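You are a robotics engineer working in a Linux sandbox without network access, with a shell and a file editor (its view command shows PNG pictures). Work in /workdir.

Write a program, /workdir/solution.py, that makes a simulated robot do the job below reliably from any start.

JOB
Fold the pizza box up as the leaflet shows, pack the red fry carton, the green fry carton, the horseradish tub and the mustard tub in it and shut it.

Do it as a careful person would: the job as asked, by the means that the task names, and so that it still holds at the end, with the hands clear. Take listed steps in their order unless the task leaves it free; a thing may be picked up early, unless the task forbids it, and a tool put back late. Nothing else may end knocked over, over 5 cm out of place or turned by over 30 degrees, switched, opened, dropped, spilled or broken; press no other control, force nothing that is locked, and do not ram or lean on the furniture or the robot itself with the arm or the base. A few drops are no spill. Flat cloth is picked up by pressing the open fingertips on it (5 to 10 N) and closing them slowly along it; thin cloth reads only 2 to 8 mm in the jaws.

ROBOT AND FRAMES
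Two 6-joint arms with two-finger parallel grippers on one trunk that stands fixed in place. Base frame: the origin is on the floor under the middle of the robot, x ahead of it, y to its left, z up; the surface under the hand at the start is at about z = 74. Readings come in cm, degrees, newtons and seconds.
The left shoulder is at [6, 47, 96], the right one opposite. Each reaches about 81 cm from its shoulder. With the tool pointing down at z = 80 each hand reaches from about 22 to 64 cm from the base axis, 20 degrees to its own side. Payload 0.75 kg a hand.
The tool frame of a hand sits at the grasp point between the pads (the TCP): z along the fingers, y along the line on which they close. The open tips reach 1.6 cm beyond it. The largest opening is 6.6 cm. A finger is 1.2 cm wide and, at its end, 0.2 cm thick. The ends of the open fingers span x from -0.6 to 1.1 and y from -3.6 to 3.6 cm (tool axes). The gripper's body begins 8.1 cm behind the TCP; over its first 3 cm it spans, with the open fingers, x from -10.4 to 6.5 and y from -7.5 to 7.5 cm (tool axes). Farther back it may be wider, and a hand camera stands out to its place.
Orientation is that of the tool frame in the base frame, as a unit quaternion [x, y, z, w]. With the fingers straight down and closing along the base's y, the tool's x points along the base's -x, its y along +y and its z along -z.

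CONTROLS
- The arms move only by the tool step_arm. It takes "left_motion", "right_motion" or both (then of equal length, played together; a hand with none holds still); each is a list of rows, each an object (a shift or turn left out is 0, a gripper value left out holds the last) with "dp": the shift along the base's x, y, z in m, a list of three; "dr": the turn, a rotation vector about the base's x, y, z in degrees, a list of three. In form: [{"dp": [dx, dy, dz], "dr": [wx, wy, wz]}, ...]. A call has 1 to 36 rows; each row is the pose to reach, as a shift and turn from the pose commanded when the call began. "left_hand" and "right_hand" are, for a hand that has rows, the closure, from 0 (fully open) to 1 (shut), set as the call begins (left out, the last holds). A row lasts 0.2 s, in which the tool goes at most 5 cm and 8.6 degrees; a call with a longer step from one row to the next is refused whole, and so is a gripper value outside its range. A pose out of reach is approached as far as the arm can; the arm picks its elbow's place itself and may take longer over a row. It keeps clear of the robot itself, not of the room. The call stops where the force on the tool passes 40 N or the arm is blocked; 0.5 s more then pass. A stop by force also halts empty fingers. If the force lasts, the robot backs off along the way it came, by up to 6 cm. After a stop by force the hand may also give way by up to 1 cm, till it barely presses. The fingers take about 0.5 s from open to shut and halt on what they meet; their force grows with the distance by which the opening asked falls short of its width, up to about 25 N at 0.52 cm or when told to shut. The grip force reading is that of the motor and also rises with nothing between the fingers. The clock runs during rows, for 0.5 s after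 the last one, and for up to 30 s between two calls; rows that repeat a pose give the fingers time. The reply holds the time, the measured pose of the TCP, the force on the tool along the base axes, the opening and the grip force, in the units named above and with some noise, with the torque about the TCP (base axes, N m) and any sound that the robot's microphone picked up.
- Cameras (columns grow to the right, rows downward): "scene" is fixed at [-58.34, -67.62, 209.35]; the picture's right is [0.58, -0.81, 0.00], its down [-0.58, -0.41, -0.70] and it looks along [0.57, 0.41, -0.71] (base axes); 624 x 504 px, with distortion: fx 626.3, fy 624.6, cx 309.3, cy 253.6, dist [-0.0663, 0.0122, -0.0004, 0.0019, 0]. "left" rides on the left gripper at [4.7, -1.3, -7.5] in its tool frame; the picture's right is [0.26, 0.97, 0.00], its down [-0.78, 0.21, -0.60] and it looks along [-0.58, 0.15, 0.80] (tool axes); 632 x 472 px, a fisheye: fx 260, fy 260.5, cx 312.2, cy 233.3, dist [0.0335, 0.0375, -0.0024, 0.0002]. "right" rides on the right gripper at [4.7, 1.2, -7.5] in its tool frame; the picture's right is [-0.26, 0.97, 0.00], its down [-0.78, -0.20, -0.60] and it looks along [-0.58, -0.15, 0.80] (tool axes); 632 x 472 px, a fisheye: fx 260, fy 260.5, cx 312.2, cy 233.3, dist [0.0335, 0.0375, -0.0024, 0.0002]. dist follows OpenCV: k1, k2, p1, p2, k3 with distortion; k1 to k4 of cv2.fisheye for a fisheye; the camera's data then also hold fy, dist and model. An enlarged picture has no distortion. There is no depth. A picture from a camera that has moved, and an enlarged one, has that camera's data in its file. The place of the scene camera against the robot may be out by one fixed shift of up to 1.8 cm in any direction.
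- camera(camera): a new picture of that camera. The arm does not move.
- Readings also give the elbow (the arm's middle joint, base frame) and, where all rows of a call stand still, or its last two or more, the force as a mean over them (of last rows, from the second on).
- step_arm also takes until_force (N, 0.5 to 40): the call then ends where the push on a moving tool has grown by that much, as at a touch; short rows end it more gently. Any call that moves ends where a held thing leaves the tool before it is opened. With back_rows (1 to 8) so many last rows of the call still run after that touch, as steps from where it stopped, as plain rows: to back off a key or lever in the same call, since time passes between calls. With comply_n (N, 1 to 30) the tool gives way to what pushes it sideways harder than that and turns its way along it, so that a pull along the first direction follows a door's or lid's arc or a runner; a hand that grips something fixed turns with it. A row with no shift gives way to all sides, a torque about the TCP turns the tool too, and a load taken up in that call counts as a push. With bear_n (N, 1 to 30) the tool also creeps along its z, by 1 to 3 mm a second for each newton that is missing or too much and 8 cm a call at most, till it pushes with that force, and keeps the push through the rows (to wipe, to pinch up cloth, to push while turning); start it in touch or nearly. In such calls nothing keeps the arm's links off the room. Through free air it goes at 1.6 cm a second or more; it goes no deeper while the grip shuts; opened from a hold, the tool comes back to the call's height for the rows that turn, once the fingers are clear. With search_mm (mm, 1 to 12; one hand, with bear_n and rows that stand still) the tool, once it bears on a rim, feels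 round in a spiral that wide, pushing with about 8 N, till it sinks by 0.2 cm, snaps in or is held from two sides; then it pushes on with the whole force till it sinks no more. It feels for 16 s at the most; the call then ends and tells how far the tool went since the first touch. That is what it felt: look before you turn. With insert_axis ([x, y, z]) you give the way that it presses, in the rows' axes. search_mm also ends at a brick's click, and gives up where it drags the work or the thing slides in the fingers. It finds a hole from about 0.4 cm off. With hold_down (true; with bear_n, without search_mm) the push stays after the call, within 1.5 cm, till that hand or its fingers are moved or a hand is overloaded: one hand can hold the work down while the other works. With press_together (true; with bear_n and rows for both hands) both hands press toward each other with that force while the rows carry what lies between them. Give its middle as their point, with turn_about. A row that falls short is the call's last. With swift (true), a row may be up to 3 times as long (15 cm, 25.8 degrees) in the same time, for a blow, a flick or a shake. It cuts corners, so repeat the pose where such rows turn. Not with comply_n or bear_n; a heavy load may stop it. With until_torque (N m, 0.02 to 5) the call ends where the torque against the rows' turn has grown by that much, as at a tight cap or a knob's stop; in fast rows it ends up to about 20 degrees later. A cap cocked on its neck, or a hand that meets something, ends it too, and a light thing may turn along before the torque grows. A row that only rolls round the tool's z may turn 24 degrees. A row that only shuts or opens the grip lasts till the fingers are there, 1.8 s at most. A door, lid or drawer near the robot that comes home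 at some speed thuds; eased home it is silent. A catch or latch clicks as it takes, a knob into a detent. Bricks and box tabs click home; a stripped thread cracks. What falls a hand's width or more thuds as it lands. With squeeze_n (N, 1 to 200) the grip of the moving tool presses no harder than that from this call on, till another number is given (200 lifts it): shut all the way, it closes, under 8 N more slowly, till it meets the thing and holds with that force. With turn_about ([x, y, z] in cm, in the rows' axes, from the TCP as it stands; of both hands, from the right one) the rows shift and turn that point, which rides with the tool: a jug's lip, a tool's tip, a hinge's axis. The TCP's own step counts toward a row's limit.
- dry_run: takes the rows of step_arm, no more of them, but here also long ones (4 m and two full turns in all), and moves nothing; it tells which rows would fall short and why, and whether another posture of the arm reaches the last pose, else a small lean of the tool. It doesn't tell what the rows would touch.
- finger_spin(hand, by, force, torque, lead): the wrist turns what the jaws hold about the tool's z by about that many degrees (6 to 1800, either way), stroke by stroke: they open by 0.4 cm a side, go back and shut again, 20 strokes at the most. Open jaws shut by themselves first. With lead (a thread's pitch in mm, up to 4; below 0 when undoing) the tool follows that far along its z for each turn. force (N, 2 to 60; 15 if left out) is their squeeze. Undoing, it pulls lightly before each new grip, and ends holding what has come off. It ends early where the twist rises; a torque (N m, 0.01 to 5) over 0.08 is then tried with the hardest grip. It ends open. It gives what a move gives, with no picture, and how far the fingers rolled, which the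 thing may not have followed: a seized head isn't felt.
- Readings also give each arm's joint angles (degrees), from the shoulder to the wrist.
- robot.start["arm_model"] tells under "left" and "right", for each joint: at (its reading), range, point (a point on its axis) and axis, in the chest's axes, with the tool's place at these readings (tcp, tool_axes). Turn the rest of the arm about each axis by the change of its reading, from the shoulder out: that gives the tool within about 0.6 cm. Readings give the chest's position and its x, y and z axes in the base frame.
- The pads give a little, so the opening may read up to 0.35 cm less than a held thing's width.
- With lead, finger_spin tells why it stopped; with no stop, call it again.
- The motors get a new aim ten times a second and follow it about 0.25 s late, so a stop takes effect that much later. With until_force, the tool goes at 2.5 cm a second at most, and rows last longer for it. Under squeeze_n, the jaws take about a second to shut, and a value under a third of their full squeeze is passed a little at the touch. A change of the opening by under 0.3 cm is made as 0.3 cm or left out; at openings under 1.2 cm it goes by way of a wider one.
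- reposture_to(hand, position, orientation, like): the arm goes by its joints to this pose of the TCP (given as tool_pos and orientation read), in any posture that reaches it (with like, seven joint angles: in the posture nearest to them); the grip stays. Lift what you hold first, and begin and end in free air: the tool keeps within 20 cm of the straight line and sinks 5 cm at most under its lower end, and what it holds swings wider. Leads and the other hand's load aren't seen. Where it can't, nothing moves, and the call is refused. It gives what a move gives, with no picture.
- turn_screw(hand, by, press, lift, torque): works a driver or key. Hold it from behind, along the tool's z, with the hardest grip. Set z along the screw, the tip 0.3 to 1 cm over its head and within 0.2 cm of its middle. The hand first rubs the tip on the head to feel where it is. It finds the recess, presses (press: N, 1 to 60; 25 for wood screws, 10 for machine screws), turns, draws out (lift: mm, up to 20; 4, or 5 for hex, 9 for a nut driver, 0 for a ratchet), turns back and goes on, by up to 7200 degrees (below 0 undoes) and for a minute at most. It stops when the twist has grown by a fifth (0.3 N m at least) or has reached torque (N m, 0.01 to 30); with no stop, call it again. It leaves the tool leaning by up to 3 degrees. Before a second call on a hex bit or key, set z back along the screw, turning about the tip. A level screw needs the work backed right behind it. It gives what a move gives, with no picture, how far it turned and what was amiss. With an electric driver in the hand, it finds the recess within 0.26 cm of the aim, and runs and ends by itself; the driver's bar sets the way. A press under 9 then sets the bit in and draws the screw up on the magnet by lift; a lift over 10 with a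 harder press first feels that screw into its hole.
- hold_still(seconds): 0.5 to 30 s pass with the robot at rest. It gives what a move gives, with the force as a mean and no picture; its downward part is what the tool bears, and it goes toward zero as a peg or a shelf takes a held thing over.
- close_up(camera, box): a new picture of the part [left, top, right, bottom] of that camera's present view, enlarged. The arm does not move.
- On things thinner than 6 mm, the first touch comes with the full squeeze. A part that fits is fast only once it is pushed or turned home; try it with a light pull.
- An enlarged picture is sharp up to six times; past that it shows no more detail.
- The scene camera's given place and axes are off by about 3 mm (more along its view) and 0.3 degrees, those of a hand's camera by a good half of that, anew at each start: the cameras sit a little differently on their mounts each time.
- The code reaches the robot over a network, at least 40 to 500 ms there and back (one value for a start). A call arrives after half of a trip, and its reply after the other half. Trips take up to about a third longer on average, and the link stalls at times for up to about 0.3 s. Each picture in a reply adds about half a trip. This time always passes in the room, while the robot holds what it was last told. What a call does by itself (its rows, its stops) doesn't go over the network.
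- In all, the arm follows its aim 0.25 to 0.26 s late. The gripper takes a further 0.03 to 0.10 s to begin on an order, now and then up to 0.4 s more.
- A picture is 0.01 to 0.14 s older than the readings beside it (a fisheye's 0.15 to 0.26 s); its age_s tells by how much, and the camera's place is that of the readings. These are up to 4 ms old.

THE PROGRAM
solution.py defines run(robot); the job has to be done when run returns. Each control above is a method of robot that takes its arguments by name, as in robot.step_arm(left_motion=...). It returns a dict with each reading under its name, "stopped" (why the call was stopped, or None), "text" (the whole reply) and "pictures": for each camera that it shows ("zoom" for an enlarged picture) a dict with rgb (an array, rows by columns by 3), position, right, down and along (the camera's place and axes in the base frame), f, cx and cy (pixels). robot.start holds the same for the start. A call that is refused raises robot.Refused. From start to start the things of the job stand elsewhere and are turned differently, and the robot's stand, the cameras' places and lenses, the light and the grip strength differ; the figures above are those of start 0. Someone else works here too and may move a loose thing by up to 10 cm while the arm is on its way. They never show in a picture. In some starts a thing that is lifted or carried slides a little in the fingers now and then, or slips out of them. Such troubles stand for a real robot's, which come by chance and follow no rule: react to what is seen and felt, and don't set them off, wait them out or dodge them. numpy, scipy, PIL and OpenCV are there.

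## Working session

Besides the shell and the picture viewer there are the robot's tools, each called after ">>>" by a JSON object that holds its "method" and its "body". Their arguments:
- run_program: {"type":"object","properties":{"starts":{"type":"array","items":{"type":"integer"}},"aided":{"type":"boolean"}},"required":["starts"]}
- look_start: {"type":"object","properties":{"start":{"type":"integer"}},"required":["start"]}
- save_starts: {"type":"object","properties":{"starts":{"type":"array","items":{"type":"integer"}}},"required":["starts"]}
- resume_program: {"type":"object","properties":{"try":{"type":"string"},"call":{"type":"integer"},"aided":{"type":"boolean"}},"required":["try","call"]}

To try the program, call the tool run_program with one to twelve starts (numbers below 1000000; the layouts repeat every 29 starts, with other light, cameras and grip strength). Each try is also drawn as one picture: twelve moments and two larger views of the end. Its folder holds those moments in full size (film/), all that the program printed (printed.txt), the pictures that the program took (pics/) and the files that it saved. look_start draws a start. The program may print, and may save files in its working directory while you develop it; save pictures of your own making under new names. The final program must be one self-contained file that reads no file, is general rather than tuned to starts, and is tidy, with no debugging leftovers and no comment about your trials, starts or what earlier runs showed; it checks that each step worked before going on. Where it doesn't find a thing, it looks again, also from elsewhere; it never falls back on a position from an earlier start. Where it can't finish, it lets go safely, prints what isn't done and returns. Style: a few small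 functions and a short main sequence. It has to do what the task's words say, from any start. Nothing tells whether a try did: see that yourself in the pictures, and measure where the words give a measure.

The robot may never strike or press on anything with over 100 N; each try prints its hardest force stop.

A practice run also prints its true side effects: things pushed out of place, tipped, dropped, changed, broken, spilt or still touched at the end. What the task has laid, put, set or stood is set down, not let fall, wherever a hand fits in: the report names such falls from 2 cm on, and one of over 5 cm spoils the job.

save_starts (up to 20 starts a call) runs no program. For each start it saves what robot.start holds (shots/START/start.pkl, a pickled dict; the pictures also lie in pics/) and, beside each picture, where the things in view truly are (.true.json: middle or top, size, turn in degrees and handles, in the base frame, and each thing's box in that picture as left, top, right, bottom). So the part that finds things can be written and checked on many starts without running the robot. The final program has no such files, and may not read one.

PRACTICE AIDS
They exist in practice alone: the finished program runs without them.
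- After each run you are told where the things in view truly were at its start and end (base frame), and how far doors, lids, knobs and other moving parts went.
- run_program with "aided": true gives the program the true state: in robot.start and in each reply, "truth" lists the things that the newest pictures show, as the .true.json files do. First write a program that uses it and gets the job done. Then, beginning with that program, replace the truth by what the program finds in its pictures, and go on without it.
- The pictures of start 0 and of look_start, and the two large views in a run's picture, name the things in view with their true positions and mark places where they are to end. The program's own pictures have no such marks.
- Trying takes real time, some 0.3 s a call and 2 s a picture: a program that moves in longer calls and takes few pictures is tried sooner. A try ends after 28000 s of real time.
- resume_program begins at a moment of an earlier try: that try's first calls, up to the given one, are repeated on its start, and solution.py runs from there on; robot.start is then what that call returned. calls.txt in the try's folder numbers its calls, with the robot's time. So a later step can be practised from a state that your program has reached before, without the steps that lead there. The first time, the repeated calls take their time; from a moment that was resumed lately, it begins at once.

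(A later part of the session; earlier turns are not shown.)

>>> {"method": "run_program", "body": {"starts": [0,1,3,6,8,13,17,19], "aided": true}}

```text
start 0: the program ran to its end; ended at 1256 s after 631 calls; force stops 2, the hardest at 42 N; side effects: none; picture: runs/076_start0/film.png
truly, at the start (base frame, cm): pizza box middle [44.7, 14.6, 74.1], turned 149.0 degrees; red fry carton middle [31.7, -28.6, 75.2], turned -10.0 degrees; pizza box inside top [44.6, 14.5, 74.3], turned 149.0 degrees; green fry carton middle [43.9, -28.6, 75.2], turned -162.0 degrees; horseradish tub middle [46.6, 41.4, 75.3], turned -18.0 degrees; mustard tub middle [33.9, 41.5, 75.3], turned -146.0 degrees; pizza box right front ear middle [40.8, 31.2, 74.1], turned to -0.0 degrees (shut 90.0, open 0.0); pizza box right side middle [34.5, 20.6, 74.1], turned to 0.0 degrees (shut 90.0, open 0.0); pizza box lid middle [32.5, -6.2, 74.1], turned to 0.0 degrees (shut 90.0, open 0.0); pizza box front wall middle [51.0, 25.2, 74.1], turned to -0.0 degrees (shut 90.0, open 0.0); pizza box wall top middle [52.5, 27.8, 74.1], turned to -0.0 degrees (shut 90.0, open 0.0); pizza box left lid wing middle [41.6, -12.0, 74.1], turned to 0.0 degrees (shut 90.0, open 0.0); pizza box lid flap middle [26.7, -16.0, 74.1], turned to 0.0 degrees (shut 90.0, open 0.0); pizza box inner wall middle [54.0, 30.3, 74.1], turned to -0.0 degrees (shut 90.0, open 0.0); pizza box back wall middle [38.5, 4.0, 74.1], turned to -0.0 degrees (shut 90.0, open 0.0); pizza box right lid wing middle [23.0, -1.0, 74.1], turned to 0.0 degrees (shut 90.0, open 0.0)
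truly, at the end (base frame, cm): pizza box middle [36.7, 5.8, 74.1], turned -177.0 degrees; red fry carton middle [37.4, 1.5, 75.5], turned -87.0 degrees; pizza box inside top [36.7, 5.6, 74.3], turned -177.0 degrees; green fry carton middle [37.4, 6.9, 75.5], turned -87.0 degrees; horseradish tub middle [40.1, 12.2, 75.6], turned -8.0 degrees; mustard tub middle [32.9, 11.9, 75.6], turned -166.0 degrees; blue peg tin middle [42.0, -46.0, 75.5], turned -90.0 degrees; pizza box wall top middle [36.2, 15.1, 79.5], turned to 82.0 degrees (shut 90.0, open 0.0); clothes peg middle [41.0, -55.5, 74.5], turned -90.0 degrees; pizza box front wall middle [36.2, 15.4, 76.8], turned to 89.5 degrees (shut 90.0, open 0.0); pizza box inner wall middle [36.3, 14.7, 76.9], turned to 97.2 degrees (shut 90.0, open 0.0); breaded fry middle [37.3, 61.7, 75.3], turned -93.0 degrees; pizza box lid middle [37.3, -5.7, 85.0], turned to 84.5 degrees (shut 90.0, open 0.0); pizza box right lid wing middle [28.8, -4.0, 84.7], turned to 98.4 degrees (shut 90.0, open 0.0); breaded fry middle [37.3, 66.9, 75.3], turned -89.0 degrees; pizza box right side middle [27.5, 5.3, 76.8], turned to 88.9 degrees (shut 90.0, open 0.0)
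truly, parts that move: pizza box right front ear turns from 90 (shut) to 0 (open) degrees: -0 at the start, -43.2 to 152.1 on the way, 89.6 at the end; pizza box right side turns from 90 (shut) to 0 (open) degrees: 0 at the start, 0 to 150.4 on the way, 88.9 at the end; pizza box lid turns from 90 (shut) to 0 (open) degrees: 0 at the start, -7.5 to 135.2 on the way, 84.5 at the end; pizza box front wall turns from 90 (shut) to 0 (open) degrees: -0 at the start, -0.2 to 90.3 on the way, 89.5 at the end; pizza box wall top turns from 90 (shut) to 0 (open) degrees: -0 at the start, -0.1 to 97.2 on the way, 82 at the end; pizza box left lid wing turns from 90 (shut) to 0 (open) degrees: 0 at the start, 0 to 172 on the way, 99.2 at the end; pizza box lid flap turns from 90 (shut) to 0 (open) degrees: 0 at the start, -15.2 to 113.6 on the way, 63.3 at the end; pizza box inner wall turns from 90 (shut) to 0 (open) degrees: -0 at the start, -0.1 to 109.3 on the way, 97.2 at the end

start 1: the program ran to its end; ended at 1235 s after 634 calls; force stops 3, the hardest at 53 N; side effects: none; picture: runs/076_start1/film.png
truly, at the start (base frame, cm): pizza box middle [48.9, 13.9, 74.1], turned 177.0 degrees; red fry carton middle [39.0, -29.2, 75.2], turned 73.0 degrees; pizza box inside top [48.9, 13.7, 74.3], turned 177.0 degrees; green fry carton middle [58.0, -34.5, 75.2], turned -54.0 degrees; horseradish tub middle [42.1, 42.7, 75.3], turned 2.0 degrees; mustard tub middle [65.9, 35.0, 75.3], turned 125.0 degrees; pizza box right lid wing middle [36.8, -10.0, 74.1], turned to 0.0 degrees (shut 90.0, open 0.0); pizza box right back ear middle [36.5, 2.2, 74.1], turned to 0.0 degrees (shut 90.0, open 0.0); pizza box lid middle [47.6, -10.2, 74.1],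 turned to 0.0 degrees (shut 90.0, open 0.0); pizza box right front ear middle [37.7, 26.7, 74.1], turned to -0.0 degrees (shut 90.0, open 0.0); pizza box right side middle [37.1, 14.5, 74.1], turned to 0.0 degrees (shut 90.0, open 0.0); pizza box back wall middle [48.2, 1.5, 74.1], turned to -0.0 degrees (shut 90.0, open 0.0); pizza box lid flap middle [47.0, -21.6, 74.1], turned to 0.0 degrees (shut 90.0, open 0.0); pizza box front wall middle [49.5, 26.2, 74.1], turned to -0.0 degrees (shut 90.0, open 0.0); pizza box wall top middle [49.7, 29.1, 74.1], turned to -0.0 degrees (shut 90.0, open 0.0); pizza box inner wall middle [49.8, 32.1, 74.1], turned to -0.0 degrees (shut 90.0, open 0.0)
truly, at the end (base frame, cm): pizza box middle [36.1, 5.4, 74.1], turned -174.0 degrees; red fry carton middle [36.2, 1.1, 75.5], turned -84.0 degrees; pizza box inside top [36.2, 5.2, 74.3], turned -174.0 degrees; green fry carton middle [36.5, 6.6, 75.5], turned -84.0 degrees; horseradish tub middle [39.3, 12.1, 75.6], turned -27.0 degrees; mustard tub middle [32.0, 11.3, 75.6], turned 108.0 degrees; pizza box wall top middle [35.1, 14.6, 79.5], turned to 82.3 degrees (shut 90.0, open 0.0); pizza box front wall middle [35.0, 15.0, 76.8], turned to 89.6 degrees (shut 90.0, open 0.0); pizza box inner wall middle [35.1, 14.3, 76.9], turned to 97.8 degrees (shut 90.0, open 0.0); blue peg tin middle [47.0, -51.0, 75.5], turned -90.0 degrees; breaded fry middle [42.3, 56.7, 75.3], turned -93.0 degrees; pizza box right lid wing middle [28.8, -4.8, 84.7], turned to 98.5 degrees (shut 90.0, open 0.0); breaded fry middle [42.3, 61.9, 75.3], turned -89.0 degrees; pizza box lid middle [37.4, -5.9, 85.0], turned to 84.7 degrees (shut 90.0, open 0.0); clothes peg middle [46.0, -60.5, 74.5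], turned -90.0 degrees; pizza box lid flap middle [36.8, -0.7, 93.9], turned to 63.9 degrees (shut 90.0, open 0.0)
truly, parts that move: pizza box right lid wing turns from 90 (shut) to 0 (open) degrees: 0 at the start, -0.6 to 172 on the way, 98.5 at the end; pizza box right back ear turns from 90 (shut) to 0 (open) degrees: 0 at the start, -46.5 to 169.6 on the way, 98.8 at the end; pizza box lid turns from 90 (shut) to 0 (open) degrees: 0 at the start, -8 to 135.5 on the way, 84.7 at the end; pizza box right front ear turns from 90 (shut) to 0 (open) degrees: -0 at the start, -46.6 to 154.5 on the way, 89.6 at the end; pizza box right side turns from 90 (shut) to 0 (open) degrees: 0 at the start, 0 to 151.3 on the way, 89.2 at the end; pizza box back wall turns from 90 (shut) to 0 (open) degrees: -0 at the start, -0 to 90.5 on the way, 13.1 at the end; pizza box lid flap turns from 90 (shut) to 0 (open) degrees: 0 at the start, -18.2 to 114.6 on the way, 63.9 at the end; pizza box front wall turns from 90 (shut) to 0 (open) degrees: -0 at the start, -0.2 to 90.5 on the way, 89.6 at the end

start 3: the program ran to its end; ended at 1534 s after 744 calls; force stops 1, the hardest at 40 N; side effects: none; picture: runs/076_start3/film.png
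truly, at the start (base frame, cm): pizza box middle [37.3, 16.7, 74.1], turned 163.0 degrees; red fry carton middle [32.6, -28.2, 75.2], turned -12.0 degrees; pizza box inside top [37.2, 16.5, 74.3], turned 163.0 degrees; green fry carton middle [70.9, -26.2, 75.2], turned 141.0 degrees; horseradish tub middle [69.6, 35.2, 75.3], turned -70.0 degrees; mustard tub middle [57.7, 44.4, 75.3], turned -173.0 degrees; pizza box front wall middle [40.9, 28.5, 74.1], turned to -0.0 degrees (shut 90.0, open 0.0); pizza box wall top middle [41.7, 31.3, 74.1], turned to -0.0 degrees (shut 90.0, open 0.0); pizza box inner wall middle [42.6, 34.2, 74.1], turned to -0.0 degrees (shut 90.0, open 0.0); pizza box left front ear middle [52.1, 25.0, 74.1], turned to -0.0 degrees (shut 90.0, open 0.0); pizza box left side middle [48.6, 13.3, 74.1], turned to 0.0 degrees (shut 90.0, open 0.0); pizza box right front ear middle [29.5, 31.8, 74.1], turned to -0.0 degrees (shut 90.0, open 0.0); pizza box right side middle [26.0, 20.1, 74.1], turned to 0.0 degrees (shut 90.0, open 0.0); pizza box lid middle [30.3, -6.4, 74.1], turned to -0.0 degrees (shut 90.0, open 0.0); pizza box back wall middle [33.7, 4.9, 74.1], turned to -0.0 degrees (shut 90.0, open 0.0); pizza box right lid wing middle [19.8, -3.6, 74.1], turned to 0.0 degrees (shut 90.0, open 0.0)
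truly, at the end (base frame, cm): pizza box middle [38.1, 6.1, 74.1], turned -174.0 degrees; red fry carton middle [38.6, 1.8, 75.5], turned 96.0 degrees; pizza box inside top [38.1, 5.9, 74.3], turned -174.0 degrees; green fry carton middle [38.0, 7.2, 75.5], turned 96.0 degrees; horseradish tub middle [40.7, 12.7, 75.6], turned -73.0 degrees; mustard tub middle [33.6, 11.9, 75.6], turned 152.0 degrees; blue peg tin middle [42.0, -46.0, 75.5], turned -90.0 degrees; pizza box wall top middle [37.1, 15.4, 79.5], turned to 84.2 degrees (shut 90.0, open 0.0); clothes peg middle [41.0, -55.5, 74.5], turned -90.0 degrees; pizza box front wall middle [37.1, 15.7, 76.8], turned to 89.5 degrees (shut 90.0, open 0.0); pizza box inner wall middle [37.1, 15.0, 76.9], turned to 95.0 degrees (shut 90.0, open 0.0); breaded fry middle [37.3, 61.7, 75.3], turned -93.0 degrees; pizza box right lid wing middle [30.8, -4.0, 84.6], turned to 99.9 degrees (shut 90.0, open 0.0); pizza box lid middle [39.3, -5.1, 85.0], turned to 85.4 degrees (shut 90.0, open 0.0); breaded fry middle [37.3, 66.9, 75.3], turned -89.0 degrees; pizza box right side middle [29.1, 5.1, 76.8], turned to 91.4 degrees (shut 90.0, open 0.0)
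truly, parts that move: pizza box front wall turns from 90 (shut) to 0 (open) degrees: -0 at the start, -0.3 to 90.5 on the way, 89.5 at the end; pizza box wall top turns from 90 (shut) to 0 (open) degrees: -0 at the start, -0.1 to 97.4 on the way, 84.2 at the end; pizza box inner wall turns from 90 (shut) to 0 (open) degrees: -0 at the start, -0 to 109.2 on the way, 95 at the end; pizza box left front ear turns from 90 (shut) to 0 (open) degrees: -0 at the start, -17.1 to 149.4 on the way, 89.6 at the end; pizza box left side turns from 90 (shut) to 0 (open) degrees: 0 at the start, 0 to 142.4 on the way, 91.4 at the end; pizza box right front ear turns from 90 (shut) to 0 (open) degrees: -0 at the start, -49.7 to 153.1 on the way, 89.6 at the end; pizza box right side turns from 90 (shut) to 0 (open) degrees: 0 at the start, 0 to 152.1 on the way, 91.4 at the end; pizza box lid turns from 90 (shut) to 0 (open) degrees: -0 at the start, -5.1 to 136 on the way, 85.4 at the end
Stopped: it did not come right. Not done: shut lid

start 6: the program ran to its end; ended at 731 s after 387 calls; force stops 0; side effects: none; picture: runs/076_start6/film.png
truly, at the start (base frame, cm): pizza box middle [48.3, 23.5, 74.1], turned 151.0 degrees; red fry carton middle [34.1, -24.7, 75.2], turned 12.0 degrees; green fry carton middle [73.5, -21.7, 75.2], turned 45.0 degrees; horseradish tub middle [29.2, 41.6, 75.3], turned -1.0 degrees; mustard tub middle [39.8, 50.5, 75.3], turned 26.0 degrees; pizza box lid middle [36.7, 2.4, 74.1], turned to 0.0 degrees (shut 90.0, open 0.0); pizza box lid flap middle [31.2, -7.5, 74.1], turned to 0.0 degrees (shut 90.0, open 0.0); pizza box right lid wing middle [27.0, 7.4, 74.1], turned to 0.0 degrees (shut 90.0, open 0.0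); pizza box left lid wing middle [45.9, -3.1, 74.1], turned to 0.0 degrees (shut 90.0, open 0.0); pizza box back wall middle [42.4, 12.8, 74.1], turned to -0.0 degrees (shut 90.0, open 0.0); pizza box right back ear middle [32.1, 18.5, 74.1], turned to 0.0 degrees (shut 90.0, open 0.0); pizza box left back ear middle [52.7, 7.1, 74.1], turned to 0.0 degrees (shut 90.0, open 0.0); pizza box right side middle [38.0, 29.3, 74.1], turned to 0.0 degrees (shut 90.0, open 0.0); pizza box right front ear middle [44.0, 40.0, 74.1], turned to -0.0 degrees (shut 90.0, open 0.0); pizza box front wall middle [54.3, 34.3, 74.1], turned to -0.0 degrees (shut 90.0, open 0.0); pizza box wall top middle [55.8, 36.9, 74.1], turned to -0.0 degrees (shut 90.0, open 0.0)
truly, at the end (base frame, cm): pizza box middle [39.8, 11.3, 74.1], turned -176.0 degrees; red fry carton middle [56.3, -29.6, 75.2], turned -168.0 degrees; pizza box inside top [39.8, 11.2, 74.3], turned -176.0 degrees; green fry carton middle [73.5, -21.7, 75.2], turned 45.0 degrees; horseradish tub middle [29.2, 41.6, 75.3], turned -1.0 degrees; mustard tub middle [39.8, 50.5, 75.3], turned 26.0 degrees; pizza box lid flap middle [41.8, -19.2, 89.2], turned to 2.2 degrees (shut 90.0, open 0.0); pizza box wall top middle [39.2, 20.7, 79.5], turned to 80.0 degrees (shut 90.0, open 0.0); blue peg tin middle [42.0, -46.0, 75.5], turned -90.0 degrees; pizza box right front ear middle [33.0, 20.3, 76.8], turned to 89.6 degrees (shut 90.0, open 0.0); pizza box front wall middle [39.1, 21.0, 76.8], turned to 89.6 degrees (shut 90.0, open 0.0); pizza box inner wall middle [39.2, 20.3, 77.0], turned to 99.1 degrees (shut 90.0, open 0.0); pizza box right lid wing middle [31.7, -9.8, 84.4], turned to 69.7 degrees (shut 90.0, open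 0.0); clothes peg middle [41.0, -55.5, 74.5], turned -90.0 degrees; pizza box left front ear middle [45.4, 21.1, 76.9], turned to 89.6 degrees (shut 90.0, open 0.0); breaded fry middle [37.3, 61.7, 75.3], turned -93.0 degrees
truly, parts that move: pizza box lid turns from 90 (shut) to 0 (open) degrees: 0 at the start, -7.7 to 1.2 on the way, -0.8 at the end; pizza box lid flap turns from 90 (shut) to 0 (open) degrees: 0 at the start, -17.7 to 50.9 on the way, 2.2 at the end; pizza box right lid wing turns from 90 (shut) to 0 (open) degrees: 0 at the start, -0.6 to 124.4 on the way, 69.7 at the end; pizza box left lid wing turns from 90 (shut) to 0 (open) degrees: 0 at the start, 0 to 0.5 on the way, 0.3 at the end; pizza box back wall turns from 90 (shut) to 0 (open) degrees: -0 at the start, -0 to 90.5 on the way, 36 at the end; pizza box right back ear turns from 90 (shut) to 0 (open) degrees: 0 at the start, -42.9 to 172 on the way, 99.9 at the end; pizza box left back ear turns from 90 (shut) to 0 (open) degrees: 0 at the start, -24.3 to 158.1 on the way, 91.2 at the end; pizza box right side turns from 90 (shut) to 0 (open) degrees: 0 at the start, 0 to 150.3 on the way, 89.8 at the end
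Stopped: it did not come right. Not done: fold_wing ('wing', 1), fold_wing ('wing', -1), fold_flap flap, pack red fry carton, pack green fry carton, pack horseradish tub, pack mustard tub, shut lid

start 8: the program ran to its end; ended at 1585 s after 847 calls; force stops 3, the hardest at 43 N; side effects: none; picture: runs/076_start8/film.png
truly, at the start (base frame, cm): pizza box middle [46.5, 8.8, 74.1], turned -13.0 degrees; red fry carton middle [40.0, -24.6, 75.2], turned -35.0 degrees; pizza box inside top [46.5, 8.9, 74.3], turned -13.0 degrees; green fry carton middle [67.2, -23.6, 75.2], turned 106.0 degrees; horseradish tub middle [33.1, 39.0, 75.3], turned 18.0 degrees; mustard tub middle [45.7, 54.1, 75.3], turned -145.0 degrees; pizza box left back ear middle [37.8, 23.4, 74.1], turned to 0.0 degrees (shut 90.0, open 0.0); pizza box left lid wing middle [41.6, 35.1, 74.1], turned to 0.0 degrees (shut 90.0, open 0.0); pizza box back wall middle [49.3, 20.8, 74.1], turned to -0.0 degrees (shut 90.0, open 0.0); pizza box lid middle [52.0, 32.2, 74.1], turned to 0.0 degrees (shut 90.0, open 0.0); pizza box left side middle [35.0, 11.5, 74.1], turned to 0.0 degrees (shut 90.0, open 0.0); pizza box left front ear middle [32.2, -0.4, 74.1], turned to -0.0 degrees (shut 90.0, open 0.0); pizza box lid flap middle [54.6, 43.3, 74.1], turned to 0.0 degrees (shut 90.0, open 0.0); pizza box inner wall middle [42.3, -9.0, 74.1], turned to -0.0 degrees (shut 90.0, open 0.0); pizza box wall top middle [42.9, -6.1, 74.1], turned to -0.0 degrees (shut 90.0, open 0.0); pizza box front wall middle [43.6, -3.2, 74.1], turned to -0.0 degrees (shut 90.0, open 0.0)
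truly, at the end (base frame, cm): pizza box middle [37.4, -4.5, 74.1], turned -7.0 degrees; red fry carton middle [38.3, -0.3, 75.5], turned -97.0 degrees; pizza box inside top [37.4, -4.4, 74.3], turned -7.0 degrees; green fry carton middle [37.2, -5.6, 75.5], turned 83.0 degrees; horseradish tub middle [32.9, -10.3, 75.6], turned 49.0 degrees; blue peg tin middle [47.0, -41.0, 75.5], turned -90.0 degrees; pizza box wall top middle [36.2, -13.8, 79.5], turned to 81.7 degrees (shut 90.0, open 0.0); clothes peg middle [46.0, -50.5, 74.5], turned -90.0 degrees; pizza box front wall middle [36.2, -14.1, 76.8], turned to 89.5 degrees (shut 90.0, open 0.0); pizza box inner wall middle [36.3, -13.4, 76.9], turned to 97.4 degrees (shut 90.0, open 0.0); pizza box left lid wing middle [30.3, 5.6, 84.7], turned to 99.3 degrees (shut 90.0, open 0.0); pizza box lid middle [38.8, 6.6, 85.1], turned to 84.6 degrees (shut 90.0, open 0.0); breaded fry middle [42.3, 66.7, 75.3], turned -93.0 degrees; pizza box lid flap middle [38.1, 1.3, 93.9], turned to 63.4 degrees (shut 90.0, open 0.0); pizza box left back ear middle [32.4, 5.1, 76.7], turned to 98.4 degrees (shut 90.0, open 0.0); pizza box back wall middle [38.9, 7.4, 75.3], turned to 25.8 degrees (shut 90.0, open 0.0)
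truly, parts that move: pizza box left back ear turns from 90 (shut) to 0 (open) degrees: 0 at the start, -60.5 to 168.8 on the way, 98.4 at the end; pizza box left lid wing turns from 90 (shut) to 0 (open) degrees: 0 at the start, -0.5 to 172 on the way, 99.3 at the end; pizza box back wall turns from 90 (shut) to 0 (open) degrees: -0 at the start, -0 to 90.5 on the way, 25.8 at the end; pizza box lid turns from 90 (shut) to 0 (open) degrees: 0 at the start, -6.9 to 134.8 on the way, 84.6 at the end; pizza box left side turns from 90 (shut) to 0 (open) degrees: 0 at the start, 0 to 155.3 on the way, 91.4 at the end; pizza box left front ear turns from 90 (shut) to 0 (open) degrees: -0 at the start, -60.6 to 153.3 on the way, 89.6 at the end; pizza box lid flap turns from 90 (shut) to 0 (open) degrees: 0 at the start, -16.7 to 114.3 on the way, 63.4 at the end; pizza box inner wall turns from 90 (shut) to 0 (open) degrees: -0 at the start, -0 to 110.6 on the way, 97.4 at the end

start 13: the program ran to its end; ended at 798 s after 446 calls; force stops 12, the hardest at 52 N; side effects: none; picture: runs/076_start13/film.png
truly, at the start (base frame, cm): pizza box middle [46.8, 12.1, 74.1], turned 171.0 degrees; red fry carton middle [43.5, -29.1, 75.2], turned 83.0 degrees; pizza box inside top [46.8, 12.0, 74.3], turned 171.0 degrees; green fry carton middle [69.4, -28.6, 75.2], turned -107.0 degrees; horseradish tub middle [46.9, 40.8, 75.3], turned -55.0 degrees; mustard tub middle [64.1, 49.0, 75.3], turned 19.0 degrees; pizza box right lid wing middle [32.5, -10.5, 74.1], turned to 0.0 degrees (shut 90.0, open 0.0); pizza box lid middle [43.2, -11.7, 74.1], turned to 0.0 degrees (shut 90.0, open 0.0); pizza box right back ear middle [33.3, 1.8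, 74.1], turned to 0.0 degrees (shut 90.0, open 0.0); pizza box lid flap middle [41.5, -22.9, 74.1], turned to 0.0 degrees (shut 90.0, open 0.0); pizza box back wall middle [45.0, -0.1, 74.1], turned to -0.0 degrees (shut 90.0, open 0.0); pizza box right front ear middle [37.0, 26.0, 74.1], turned to -0.0 degrees (shut 90.0, open 0.0); pizza box right side middle [35.1, 13.9, 74.1], turned to -0.0 degrees (shut 90.0, open 0.0); pizza box left lid wing middle [53.8, -13.7, 74.1], turned to 0.0 degrees (shut 90.0, open 0.0); pizza box front wall middle [48.6, 24.3, 74.1], turned to -0.0 degrees (shut 90.0, open 0.0); pizza box wall top middle [49.1, 27.3, 74.1], turned to -0.0 degrees (shut 90.0, open 0.0)
truly, at the end (base frame, cm): pizza box middle [41.5, 14.5, 74.1], turned -179.0 degrees; red fry carton middle [56.5, -33.7, 75.2], turned 85.0 degrees; pizza box inside top [41.5, 14.3, 74.3], turned -179.0 degrees; green fry carton middle [69.4, -28.6, 75.2], turned -107.0 degrees; horseradish tub middle [46.9, 40.8, 75.3], turned -55.0 degrees; mustard tub middle [64.1, 49.0, 75.3], turned 19.0 degrees; pizza box inner wall middle [41.2, 26.1, 80.5], turned to 31.3 degrees (shut 90.0, open 0.0); pizza box wall top middle [41.2, 27.9, 78.2], turned to 55.6 degrees (shut 90.0, open 0.0); pizza box right front ear middle [35.1, 23.7, 76.7], turned to 89.5 degrees (shut 90.0, open 0.0); pizza box front wall middle [41.2, 26.0, 76.0], turned to 44.0 degrees (shut 90.0, open 0.0); pizza box right side middle [32.4, 14.3, 76.8], turned to 91.2 degrees (shut 90.0, open 0.0); pizza box left front ear middle [47.6, 24.0, 76.9], turned to 88.8 degrees (shut 90.0, open 0.0); pizza box lid flap middle [42.3, -21.0, 74.2], turned to 0.3 degrees (shut 90.0, open 0.0); blue peg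 tin middle [52.0, -46.0, 75.5], turned -90.0 degrees; pizza box right lid wing middle [31.3, -10.3, 74.2], turned to 0.2 degrees (shut 90.0, open 0.0); clothes peg middle [51.0, -55.5, 74.5], turned -90.0 degrees
truly, parts that move: pizza box right lid wing turns from 90 (shut) to 0 (open) degrees: 0 at the start, 0 to 0.2 on the way, 0.2 at the end; pizza box lid turns from 90 (shut) to 0 (open) degrees: 0 at the start, -0.2 to 0 on the way, 0 at the end; pizza box right back ear turns from 90 (shut) to 0 (open) degrees: 0 at the start, -53.2 to 0.1 on the way, -28.2 at the end; pizza box lid flap turns from 90 (shut) to 0 (open) degrees: 0 at the start, 0 to 0.3 on the way, 0.3 at the end; pizza box back wall turns from 90 (shut) to 0 (open) degrees: -0 at the start, -0 to 1.5 on the way, -0 at the end; pizza box right front ear turns from 90 (shut) to 0 (open) degrees: -0 at the start, -53.3 to 153.9 on the way, 89.5 at the end; pizza box right side turns from 90 (shut) to 0 (open) degrees: -0 at the start, -0 to 153.2 on the way, 91.2 at the end; pizza box left lid wing turns from 90 (shut) to 0 (open) degrees: 0 at the start, 0 to 0.5 on the way, 0.4 at the end
Stopped: it did not come right. Not done: roll_front inner, push_ear ('back ear', 1), push_ear ('back ear', -1), raise_lid back, fold_wing ('wing', 1), fold_wing ('wing', -1), fold_flap flap, pack red fry carton, pack green fry carton, pack horseradish tub, pack mustard tub, shut lid

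start 17: the program ran to its end; ended at 1172 s after 558 calls; force stops 1, the hardest at 40 N; side effects: none; picture: runs/076_start17/film.png
truly, at the start (base frame, cm): pizza box middle [47.1, 7.2, 74.1], turned 179.0 degrees; red fry carton middle [38.3, -42.6, 75.2], turned -58.0 degrees; pizza box inside top [47.1, 7.0, 74.3], turned 179.0 degrees; green fry carton middle [52.7, -42.8, 75.2], turned -122.0 degrees; horseradish tub middle [56.7, 33.4, 75.3], turned 105.0 degrees; mustard tub middle [71.0, 19.5, 75.3], turned 4.0 degrees; pizza box right side middle [35.3, 7.3, 74.1], turned to 0.0 degrees (shut 90.0, open 0.0); pizza box right front ear middle [35.4, 19.5, 74.1], turned to -0.0 degrees (shut 90.0, open 0.0); pizza box front wall middle [47.2, 19.5, 74.1], turned to -0.0 degrees (shut 90.0, open 0.0); pizza box wall top middle [47.2, 22.5, 74.1], turned to -0.0 degrees (shut 90.0, open 0.0); pizza box right back ear middle [35.2, -5.0, 74.1], turned to 0.0 degrees (shut 90.0, open 0.0); pizza box inner wall middle [47.3, 25.4, 74.1], turned to -0.0 degrees (shut 90.0, open 0.0); pizza box right lid wing middle [36.1, -17.2, 74.1], turned to 0.0 degrees (shut 90.0, open 0.0); pizza box back wall middle [47.0, -5.2, 74.1], turned to -0.0 degrees (shut 90.0, open 0.0); pizza box left side middle [58.9, 7.1, 74.1], turned to 0.0 degrees (shut 90.0, open 0.0); pizza box left front ear middle [59.0, 19.3, 74.1], turned to -0.0 degrees (shut 90.0, open 0.0)
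truly, at the end (base frame, cm): pizza box middle [36.1, 4.6, 74.1], turned -174.0 degrees; red fry carton middle [36.7, 0.3, 75.5], turned -84.0 degrees; pizza box inside top [36.1, 4.5, 74.3], turned -174.0 degrees; green fry carton middle [36.2, 5.7, 75.5], turned -84.0 degrees; horseradish tub middle [39.4, 11.3, 75.6], turned 107.0 degrees; mustard tub middle [31.8, 10.5, 75.6], turned 13.0 degrees; breaded fry middle [42.3, 46.7, 75.3], turned -93.0 degrees; breaded fry middle [42.3, 51.9, 75.3], turned -89.0 degrees; pizza box wall top middle [35.2, 13.9, 79.5], turned to 83.1 degrees (shut 90.0, open 0.0); pizza box front wall middle [35.1, 14.3, 76.8], turned to 89.5 degrees (shut 90.0, open 0.0); pizza box inner wall middle [35.2, 13.5, 76.9], turned to 96.1 degrees (shut 90.0, open 0.0); breaded fry middle [42.3, 57.1, 75.3], turned -92.0 degrees; pizza box right lid wing middle [28.7, -5.4, 84.6], turned to 99.1 degrees (shut 90.0, open 0.0); pizza box lid middle [37.3, -6.6, 85.0], turned to 85.2 degrees (shut 90.0, open 0.0); steel fry tray middle [49.0, 54.5, 74.6], turned -90.0 degrees; breaded fry middle [42.3, 62.3, 75.3], turned -88.0 degrees
truly, parts that move: pizza box right side turns from 90 (shut) to 0 (open) degrees: 0 at the start, 0 to 154.1 on the way, 89.3 at the end; pizza box right front ear turns from 90 (shut) to 0 (open) degrees: -0 at the start, -56.6 to 156.6 on the way, 89.6 at the end; pizza box front wall turns from 90 (shut) to 0 (open) degrees: -0 at the start, -0.2 to 90.4 on the way, 89.5 at the end; pizza box wall top turns from 90 (shut) to 0 (open) degrees: -0 at the start, -0 to 97.3 on the way, 83.1 at the end; pizza box right back ear turns from 90 (shut) to 0 (open) degrees: 0 at the start, -56.5 to 167.1 on the way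, 112.1 at the end; pizza box inner wall turns from 90 (shut) to 0 (open) degrees: -0 at the start, -0 to 109.6 on the way, 96.1 at the end; pizza box right lid wing turns from 90 (shut) to 0 (open) degrees: 0 at the start, -0.3 to 172 on the way, 99.1 at the end; pizza box back wall turns from 90 (shut) to 0 (open) degrees: -0 at the start, -0 to 90.7 on the way, 13.6 at the end

start 19: the program ran to its end; ended at 1623 s after 771 calls; force stops 5, the hardest at 54 N; side effects: none; picture: runs/076_start19/film.png
truly, at the start (base frame, cm): pizza box middle [48.8, 16.5, 74.1], turned 164.0 degrees; red fry carton middle [48.6, -32.0, 75.2], turned -95.0 degrees; pizza box inside top [48.7, 16.4, 74.3], turned 164.0 degrees; green fry carton middle [64.4, -31.5, 75.2], turned 50.0 degrees; horseradish tub middle [40.2, 39.2, 75.3], turned 136.0 degrees; mustard tub middle [65.9, 42.2, 75.3], turned 142.0 degrees; pizza box right front ear middle [40.7, 31.5, 74.1], turned to -0.0 degrees (shut 90.0, open 0.0); pizza box right side middle [37.4, 19.7, 74.1], turned to 0.0 degrees (shut 90.0, open 0.0); pizza box right lid wing middle [31.8, -4.2, 74.1], turned to 0.0 degrees (shut 90.0, open 0.0); pizza box lid middle [42.3, -6.7, 74.1], turned to 0.0 degrees (shut 90.0, open 0.0); pizza box lid flap middle [39.3, -17.6, 74.1], turned to 0.0 degrees (shut 90.0, open 0.0); pizza box front wall middle [52.1, 28.4, 74.1], turned to -0.0 degrees (shut 90.0, open 0.0); pizza box wall top middle [52.9, 31.3, 74.1], turned to -0.0 degrees (shut 90.0, open 0.0); pizza box inner wall middle [53.7, 34.1, 74.1], turned to -0.0 degrees (shut 90.0, open 0.0); pizza box right back ear middle [34.1, 7.9, 74.1], turned to 0.0 degrees (shut 90.0, open 0.0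); pizza box back wall middle [45.5, 4.7, 74.1], turned to -0.0 degrees (shut 90.0, open 0.0)
truly, at the end (base frame, cm): pizza box middle [41.9, 8.0, 74.1], turned -176.0 degrees; red fry carton middle [43.0, 2.3, 75.5], turned 96.0 degrees; pizza box inside top [42.0, 7.8, 74.3], turned -176.0 degrees; green fry carton middle [42.8, 7.7, 75.5], turned 96.0 degrees; horseradish tub middle [45.5, 14.4, 75.6], turned 163.0 degrees; mustard tub middle [40.2, 12.8, 75.6], turned 127.0 degrees; pizza box wall top middle [41.2, 17.3, 79.5], turned to 87.8 degrees (shut 90.0, open 0.0); pizza box front wall middle [41.2, 17.7, 76.8], turned to 89.5 degrees (shut 90.0, open 0.0); pizza box inner wall middle [41.3, 16.9, 76.9], turned to 91.5 degrees (shut 90.0, open 0.0); breaded fry middle [47.3, 56.7, 75.3], turned -93.0 degrees; blue peg tin middle [52.0, -51.0, 75.5], turned -90.0 degrees; pizza box right side middle [32.9, 7.3, 76.8], turned to 91.4 degrees (shut 90.0, open 0.0); breaded fry middle [47.3, 61.9, 75.3], turned -89.0 degrees; clothes peg middle [51.0, -60.5, 74.5], turned -90.0 degrees; pizza box right lid wing middle [34.4, -2.1, 84.7], turned to 99.6 degrees (shut 90.0, open 0.0); pizza box lid flap middle [42.4, 1.5, 94.0], turned to 63.2 degrees (shut 90.0, open 0.0)
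truly, parts that move: pizza box right front ear turns from 90 (shut) to 0 (open) degrees: -0 at the start, -44.3 to 155.4 on the way, 89.6 at the end; pizza box right side turns from 90 (shut) to 0 (open) degrees: 0 at the start, 0 to 150.7 on the way, 91.4 at the end; pizza box right lid wing turns from 90 (shut) to 0 (open) degrees: 0 at the start, -0.1 to 172 on the way, 99.6 at the end; pizza box lid turns from 90 (shut) to 0 (open) degrees: 0 at the start, -6.5 to 135 on the way, 84.4 at the end; pizza box lid flap turns from 90 (shut) to 0 (open) degrees: 0 at the start, -16.6 to 113.9 on the way, 63.2 at the end; pizza box front wall turns from 90 (shut) to 0 (open) degrees: -0 at the start, -0.2 to 90.5 on the way, 89.5 at the end; pizza box wall top turns from 90 (shut) to 0 (open) degrees: -0 at the start, -0.1 to 96.9 on the way, 87.8 at the end; pizza box inner wall turns from 90 (shut) to 0 (open) degrees: -0 at the start, -0 to 109.3 on the way, 91.5 at the end
Stopped: the box does not slide. Not done: shut lid
```

```bash
cd /workdir/s; for s in 0 1 17; do echo == $s; sed -n '/shut lid/,$p' ../runs/076_start$s/res.txt | cut -c1-200; done; echo; sed -n '/shut lid/,$p' ../runs/076_start3/res.txt | cut -c1-200 | head -30
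```

```text
== 0
-- 589 shut lid
hold (270, 25, -1)
shut (-1, 0)
  seen off 610 [ 0.28 -0.2  -0.24] 0.53 back 88/7 lid 68/134 W+ 97/166 BE+ 96/113 W- 98/166 BE- 91/113
[610 1202s] let go | 36.6 5.4 74.1 -177.0  back=7 lid=134 W+=166 BE+=113 W-=166 BE-=113
tuck (1, 0)
STOP stopped in row 4 (right hand): the force on the tool passed its limit at 40 N (the readings are from after the
  seen off 626 [ 0.3  -0.15  0.33] 0.49 flap 86/63
[626 1238s] DONE shut lid | 36.7 5.8 74.1 -177.0  back=13 lid=84 W+=98 BE+=100 W-=99
== 1
-- 595 shut lid
hold (270, 25, -1)
  seen off 599 [ 0.47 -0.11 -0.57] 0.75
shut (-1, 0)
  seen off 606 [ 0.47 -0.16 -0.53] 0.78
  seen off 615 [ 0.53 -0.2   0.12] 0.53 back 90/6 lid 66/134 W+ 99/165 BE+ 96/112 W- 99/165 BE- 91/112
[615 1184s] let go | 36.0 5.0 74.1 -174.0  back=6 lid=134 W+=165 BE+=112 W-=165 BE-=112
tuck (1, 0)
STOP stopped in row 4 (right hand): the force on the tool passed its limit at 40 N (the readings are from after the
  seen off 629 [ 0.51 -0.16  0.49] 0.51 flap 86/64
[629 1217s] DONE shut lid | 36.1 5.4 74.1 -174.0  back=13 lid=85 W+=98 BE+=99 W-=100 BE-=93
== 17
-- 516 shut lid
hold (270, 25, -1)
  seen off 520 [ 0.59  0.1  -0.26] 0.85
shut (-1, 0)
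  seen off 528 [ 0.59  0.1  -0.33] 0.83
  seen off 537 [ 0.57 -0.03 -0.91] 0.53 back 87/6 lid 68/134 W+ 98/165 W- 99/165 BE- 95/112
[537 1118s] let go | 36.1 4.3 74.1 -174.0  back=6 lid=134 W+=165 BE+=112 W-=165 BE-=112
tuck (1, 0)
STOP stopped in row 5 (right hand): the force on the tool passed its limit at 40 N (the readings are from after the
  seen off 553 [ 0.69  0.15 -0.39] 0.57 flap 86/64
[553 1154s] DONE shut lid | 36.1 4.6 74.1 -174.0  inner=96 back=14 lid=85 W+=99 S-=90 W-=100 BE-=97

-- 595 shut lid
hold (270, 25, -1)
shut (-1, 0)
  seen off 615 [-0.35 -5.09  0.14] 0.36 back 89/6 lid 67/134 W+ 99/165 W- 96/165 BE- 91/112
[615 1242s] let go | 36.4 3.9 74.1 -176.0  back=6 lid=134 W+=165 BE+=112 W-=165 BE-=112
tuck (1, 0)
STOP stopped in row 3 (right hand): the force on the tool passed its limit at 40 N (the readings are from after the
  seen off 630 [-0.12 -0.86 -0.04] 0.72 flap 86/64
[630 1278s] NOT DONE shut lid | 36.5 4.3 74.1 -176.0  back=13 lid=85 W+=98 BE+=98 W-=100
hold (270, 25, -1)
  seen off 635 [-0.16 -0.23 -0.24] 0.74 flap 86/64
shut (-1, 0)
  seen off 642 [-0.39 -2.74 -0.11] 0.74 back 90/25 lid 47/85 flap 86/64
  seen off 646 [-0.3  -2.77  0.02] 0.68 lid 40/85 flap 86/64
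  seen off 650 [-0.13 -2.76 -0.13] 0.72 lid 41/85 flap 86/64
  seen off 656 [-1.2  -2.25  0.73] 0.67 back 84/29 lid 62/110 W+ 99/148 W- 96/148 BE- 91/112
[656 1327s] let go | 37.6 5.2 74.1 -175.0  top=83 inner=96 back=29 lid=110 W+=148 BE+=111 W-=148
tuck (1, 0)
  seen off 670 [-0.1  -0.83  0.42] 0.78 flap 86/63
[670 1363s] NOT DONE shut lid | 37.3 5.5 74.1 -176.0  back=20 lid=86 W+=98 BE+=98 W-=100
hold (270, 25, -1)
  seen off 674 [-0.13 -0.32  0.11] 0.78 flap 86/63
shut (-1, 0)
  seen off 680 [-0.2  -2.76  0.22] 0.68 back 90/24 lid 2/86 flap 86/63
  seen off 684 [-0.51 -2.85 -0.76] 0.74 lid 11/86 flap 86/63
  seen off 691 [-0.26 -0.98  0.7 ] 0.65 back 86/37 lid 63/105 W+ 99/150 W- 96/149 BE- 91/112
[691 1405s] let go | 37.4 5.5 74.1 -176.0  back=37 lid=105 W+=150 BE+=111 W-=149
tuck (1, 0)
  seen off 704 [-0.18 -0.5   0.72] 0.75 flap 86/63
[704 1439s] NOT DONE shut lid | 37.5 5.6 74.1 -176.0  back=32 lid=85 W+=100 W-=101
```

View /workdir/runs/076_start1/film.png

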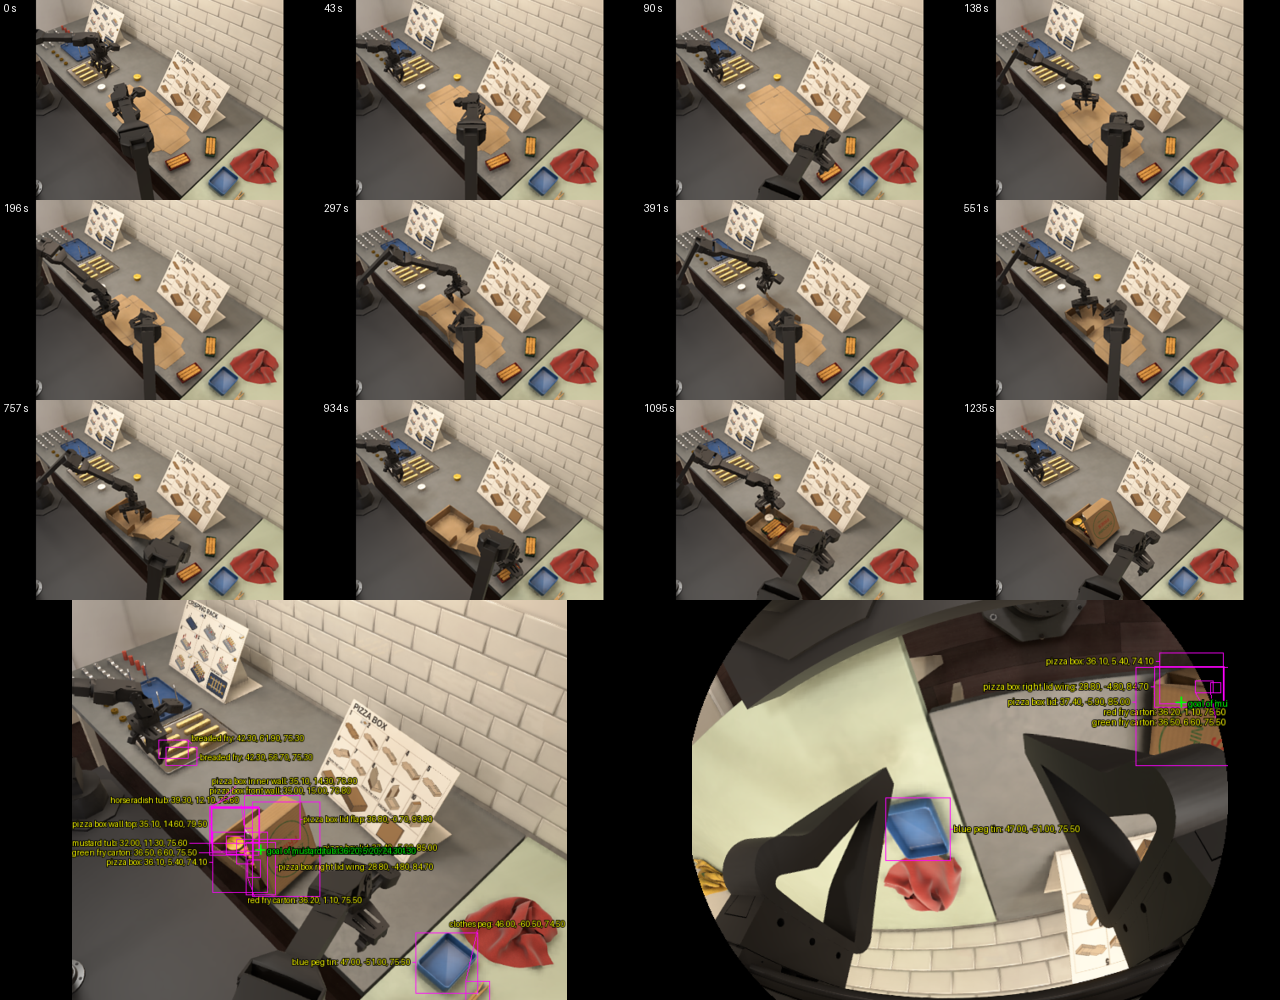

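```bash
cd /workdir/s; grep -E '^(60[0-9]|61[0-5]) ' ../runs/076_start1/log.txt | cut -c1-230; sed -n '600,616p' ../runs/076_start1/calls.txt | cut -c1-200; ls ../runs/076_start1/film; grep -l "let go" ../runs/0[5-7]*/res.txt
```

```text
600 1155.3 l [35.01 14.46 83.31] e[-0.1  0.   0.  -0.1  0.2  0. ] F[-4.  4.  2.] w6.6 | r [ 27.11 -38.15  96.74] e[ 0.1 -0.2  0.7  0.7 -2.3 -0.2] F[0. 0. 0.] w6.6 | 
601 1157.2 l [34.99 14.57 80.94] e[-0.1  0.1 -0.2  0.8 -0.3 -1.1] F[-3.  3. 14.] w6.56 | r [ 27.11 -38.15  96.74] e[ 0.1 -0.2  0.7  0.7 -2.3 -0.2] F[0. 0. 1.] w6.6 | 
602 1161.5 l [35.02 14.57 80.94] e[-0.1  0.1 -0.2  0.7 -0.5 -1.1] F[-2.  1. 15.] w6.56 | r [ 40.14 -31.21  83.97] e[ 0.5 -0.3  0.6 -1.  -1.6  0.2] F[-3. -0.  3.] w6.6 | 
603 1162.8 l [35.02 14.57 80.94] e[-0.1  0.1 -0.2  0.7 -0.5 -1.1] F[-2.  1. 14.] w6.56 | r [ 40.23 -31.17  83.85] e[ 0.5 -0.2  0.5 -0.8 -1.5 -0.2] F[-1.  0.  1.] w0.0 | 
606 1164.8 l [35.02 14.57 80.94] e[-0.1  0.1 -0.2  0.7 -0.5 -1.1] F[-2.  2. 14.] w6.56 | r [ 40.25 -31.18  83.82] e[ 0.6 -0.3  0.5 -0.9 -1.6 -0.3] F[-1. -0.  2.] w0.0 | 
607 1167.9 l [35.02 14.57 80.94] e[-0.1  0.1 -0.2  0.7 -0.5 -1.1] F[-1.  2. 14.] w6.56 | r [ 39.89 -31.04  83.6 ] e[ 0.2 -0.1  0.3  0.1 -0.2 -0. ] F[ 0. -0.  2.] w0.0 | 
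608 1169.0 l [35.02 14.57 80.94] e[-0.1  0.1 -0.2  0.7 -0.5 -1.1] F[-2.  2. 14.] w6.56 | r [ 39.46 -30.81  83.09] e[-0.3  0.2 -0.3 -0.   0.2  0.5] F[ 3. -1.  2.] w0.0 | 
609 1175.0 l [35.   14.59 80.87] e[-0.1  0.2 -0.3  0.8 -0.4 -1.1] F[-2.  2. 14.] w6.56 | r [ 37.69 -10.62  96.43] e[-0.1 -0.1  0.1 -0.2  0.1 -0.1] F[-6. -4.  0.] w0.0 | 
610 1180.4 l [35.29 14.87 80.85] e[ 0.2  0.4 -0.3  0.9 -0.5 -0.8] F[-1.  3. 14.] w6.56 | r [38.22 -3.91 83.03] e[ 1.1 -0.4  1.9  1.6 -0.3 -0.8] F[-10. -20.  21.] w6.6 | 
611 1182.5 l [34.84 20.63 82.83] e[ 0.1 -0.2 -0.   0.3  0.1 -0.1] F[ 6. -5. -4.] w6.6 | r [38.29 -3.42 83.05] e[ 1.2  0.   2.   1.9 -1.  -0.9] F[ -4. -10.  15.] w6.6 | 
614 1184.5 l [34.78 20.73 82.82] e[ 0.1 -0.1 -0.   0.3  0.1 -0.2] F[ 4. -4. -4.] w6.6 | r [38.27 -3.32 83.03] e[ 1.2  0.1  1.9  1.9 -0.9 -1. ] F[-4. -9. 15.] w6.6 | 
600 1155.3 s step_arm
601 1157.2 s step_arm
602 1161.5 s step_arm
603 1162.8 s step_arm
604 1163.0 s close_up
605 1163.4 s camera
606 1164.8 s hold_still
607 1167.9 s step_arm
608 1169.0 s step_arm
609 1175.0 s step_arm
610 1180.4 s step_arm
611 1182.5 s step_arm
612 1182.8 s close_up
613 1183.1 s camera
614 1184.5 s hold_still
615 1187.0 s close_up
616 1195.0 s step_arm
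00_0s.png
01_43s.png
02_90s.png
03_138s.png
04_196s.png
05_297s.png
06_391s.png
07_551s.png
08_757s.png
09_934s.png
10_1095s.png
11_1235s.png
../runs/052_start10/res.txt
../runs/052_start5/res.txt
../runs/053_start10/res.txt
../runs/053_start5/res.txt
../runs/054_start10/res.txt
../runs/055_start10/res.txt
../runs/056_start10/res.txt
../runs/057_start10/res.txt
../runs/058_start10/res.txt
../runs/059_start10/res.txt
../runs/060_start10/res.txt
../runs/061_start10/res.txt
../runs/063_start10/res.txt
../runs/071_start10/res.txt
../runs/072_start10/res.txt
../runs/076_start0/res.txt
../runs/076_start1/res.txt
../runs/076_start17/res.txt
../runs/076_start19/res.txt
../runs/076_start3/res.txt
../runs/076_start8/res.txt
```

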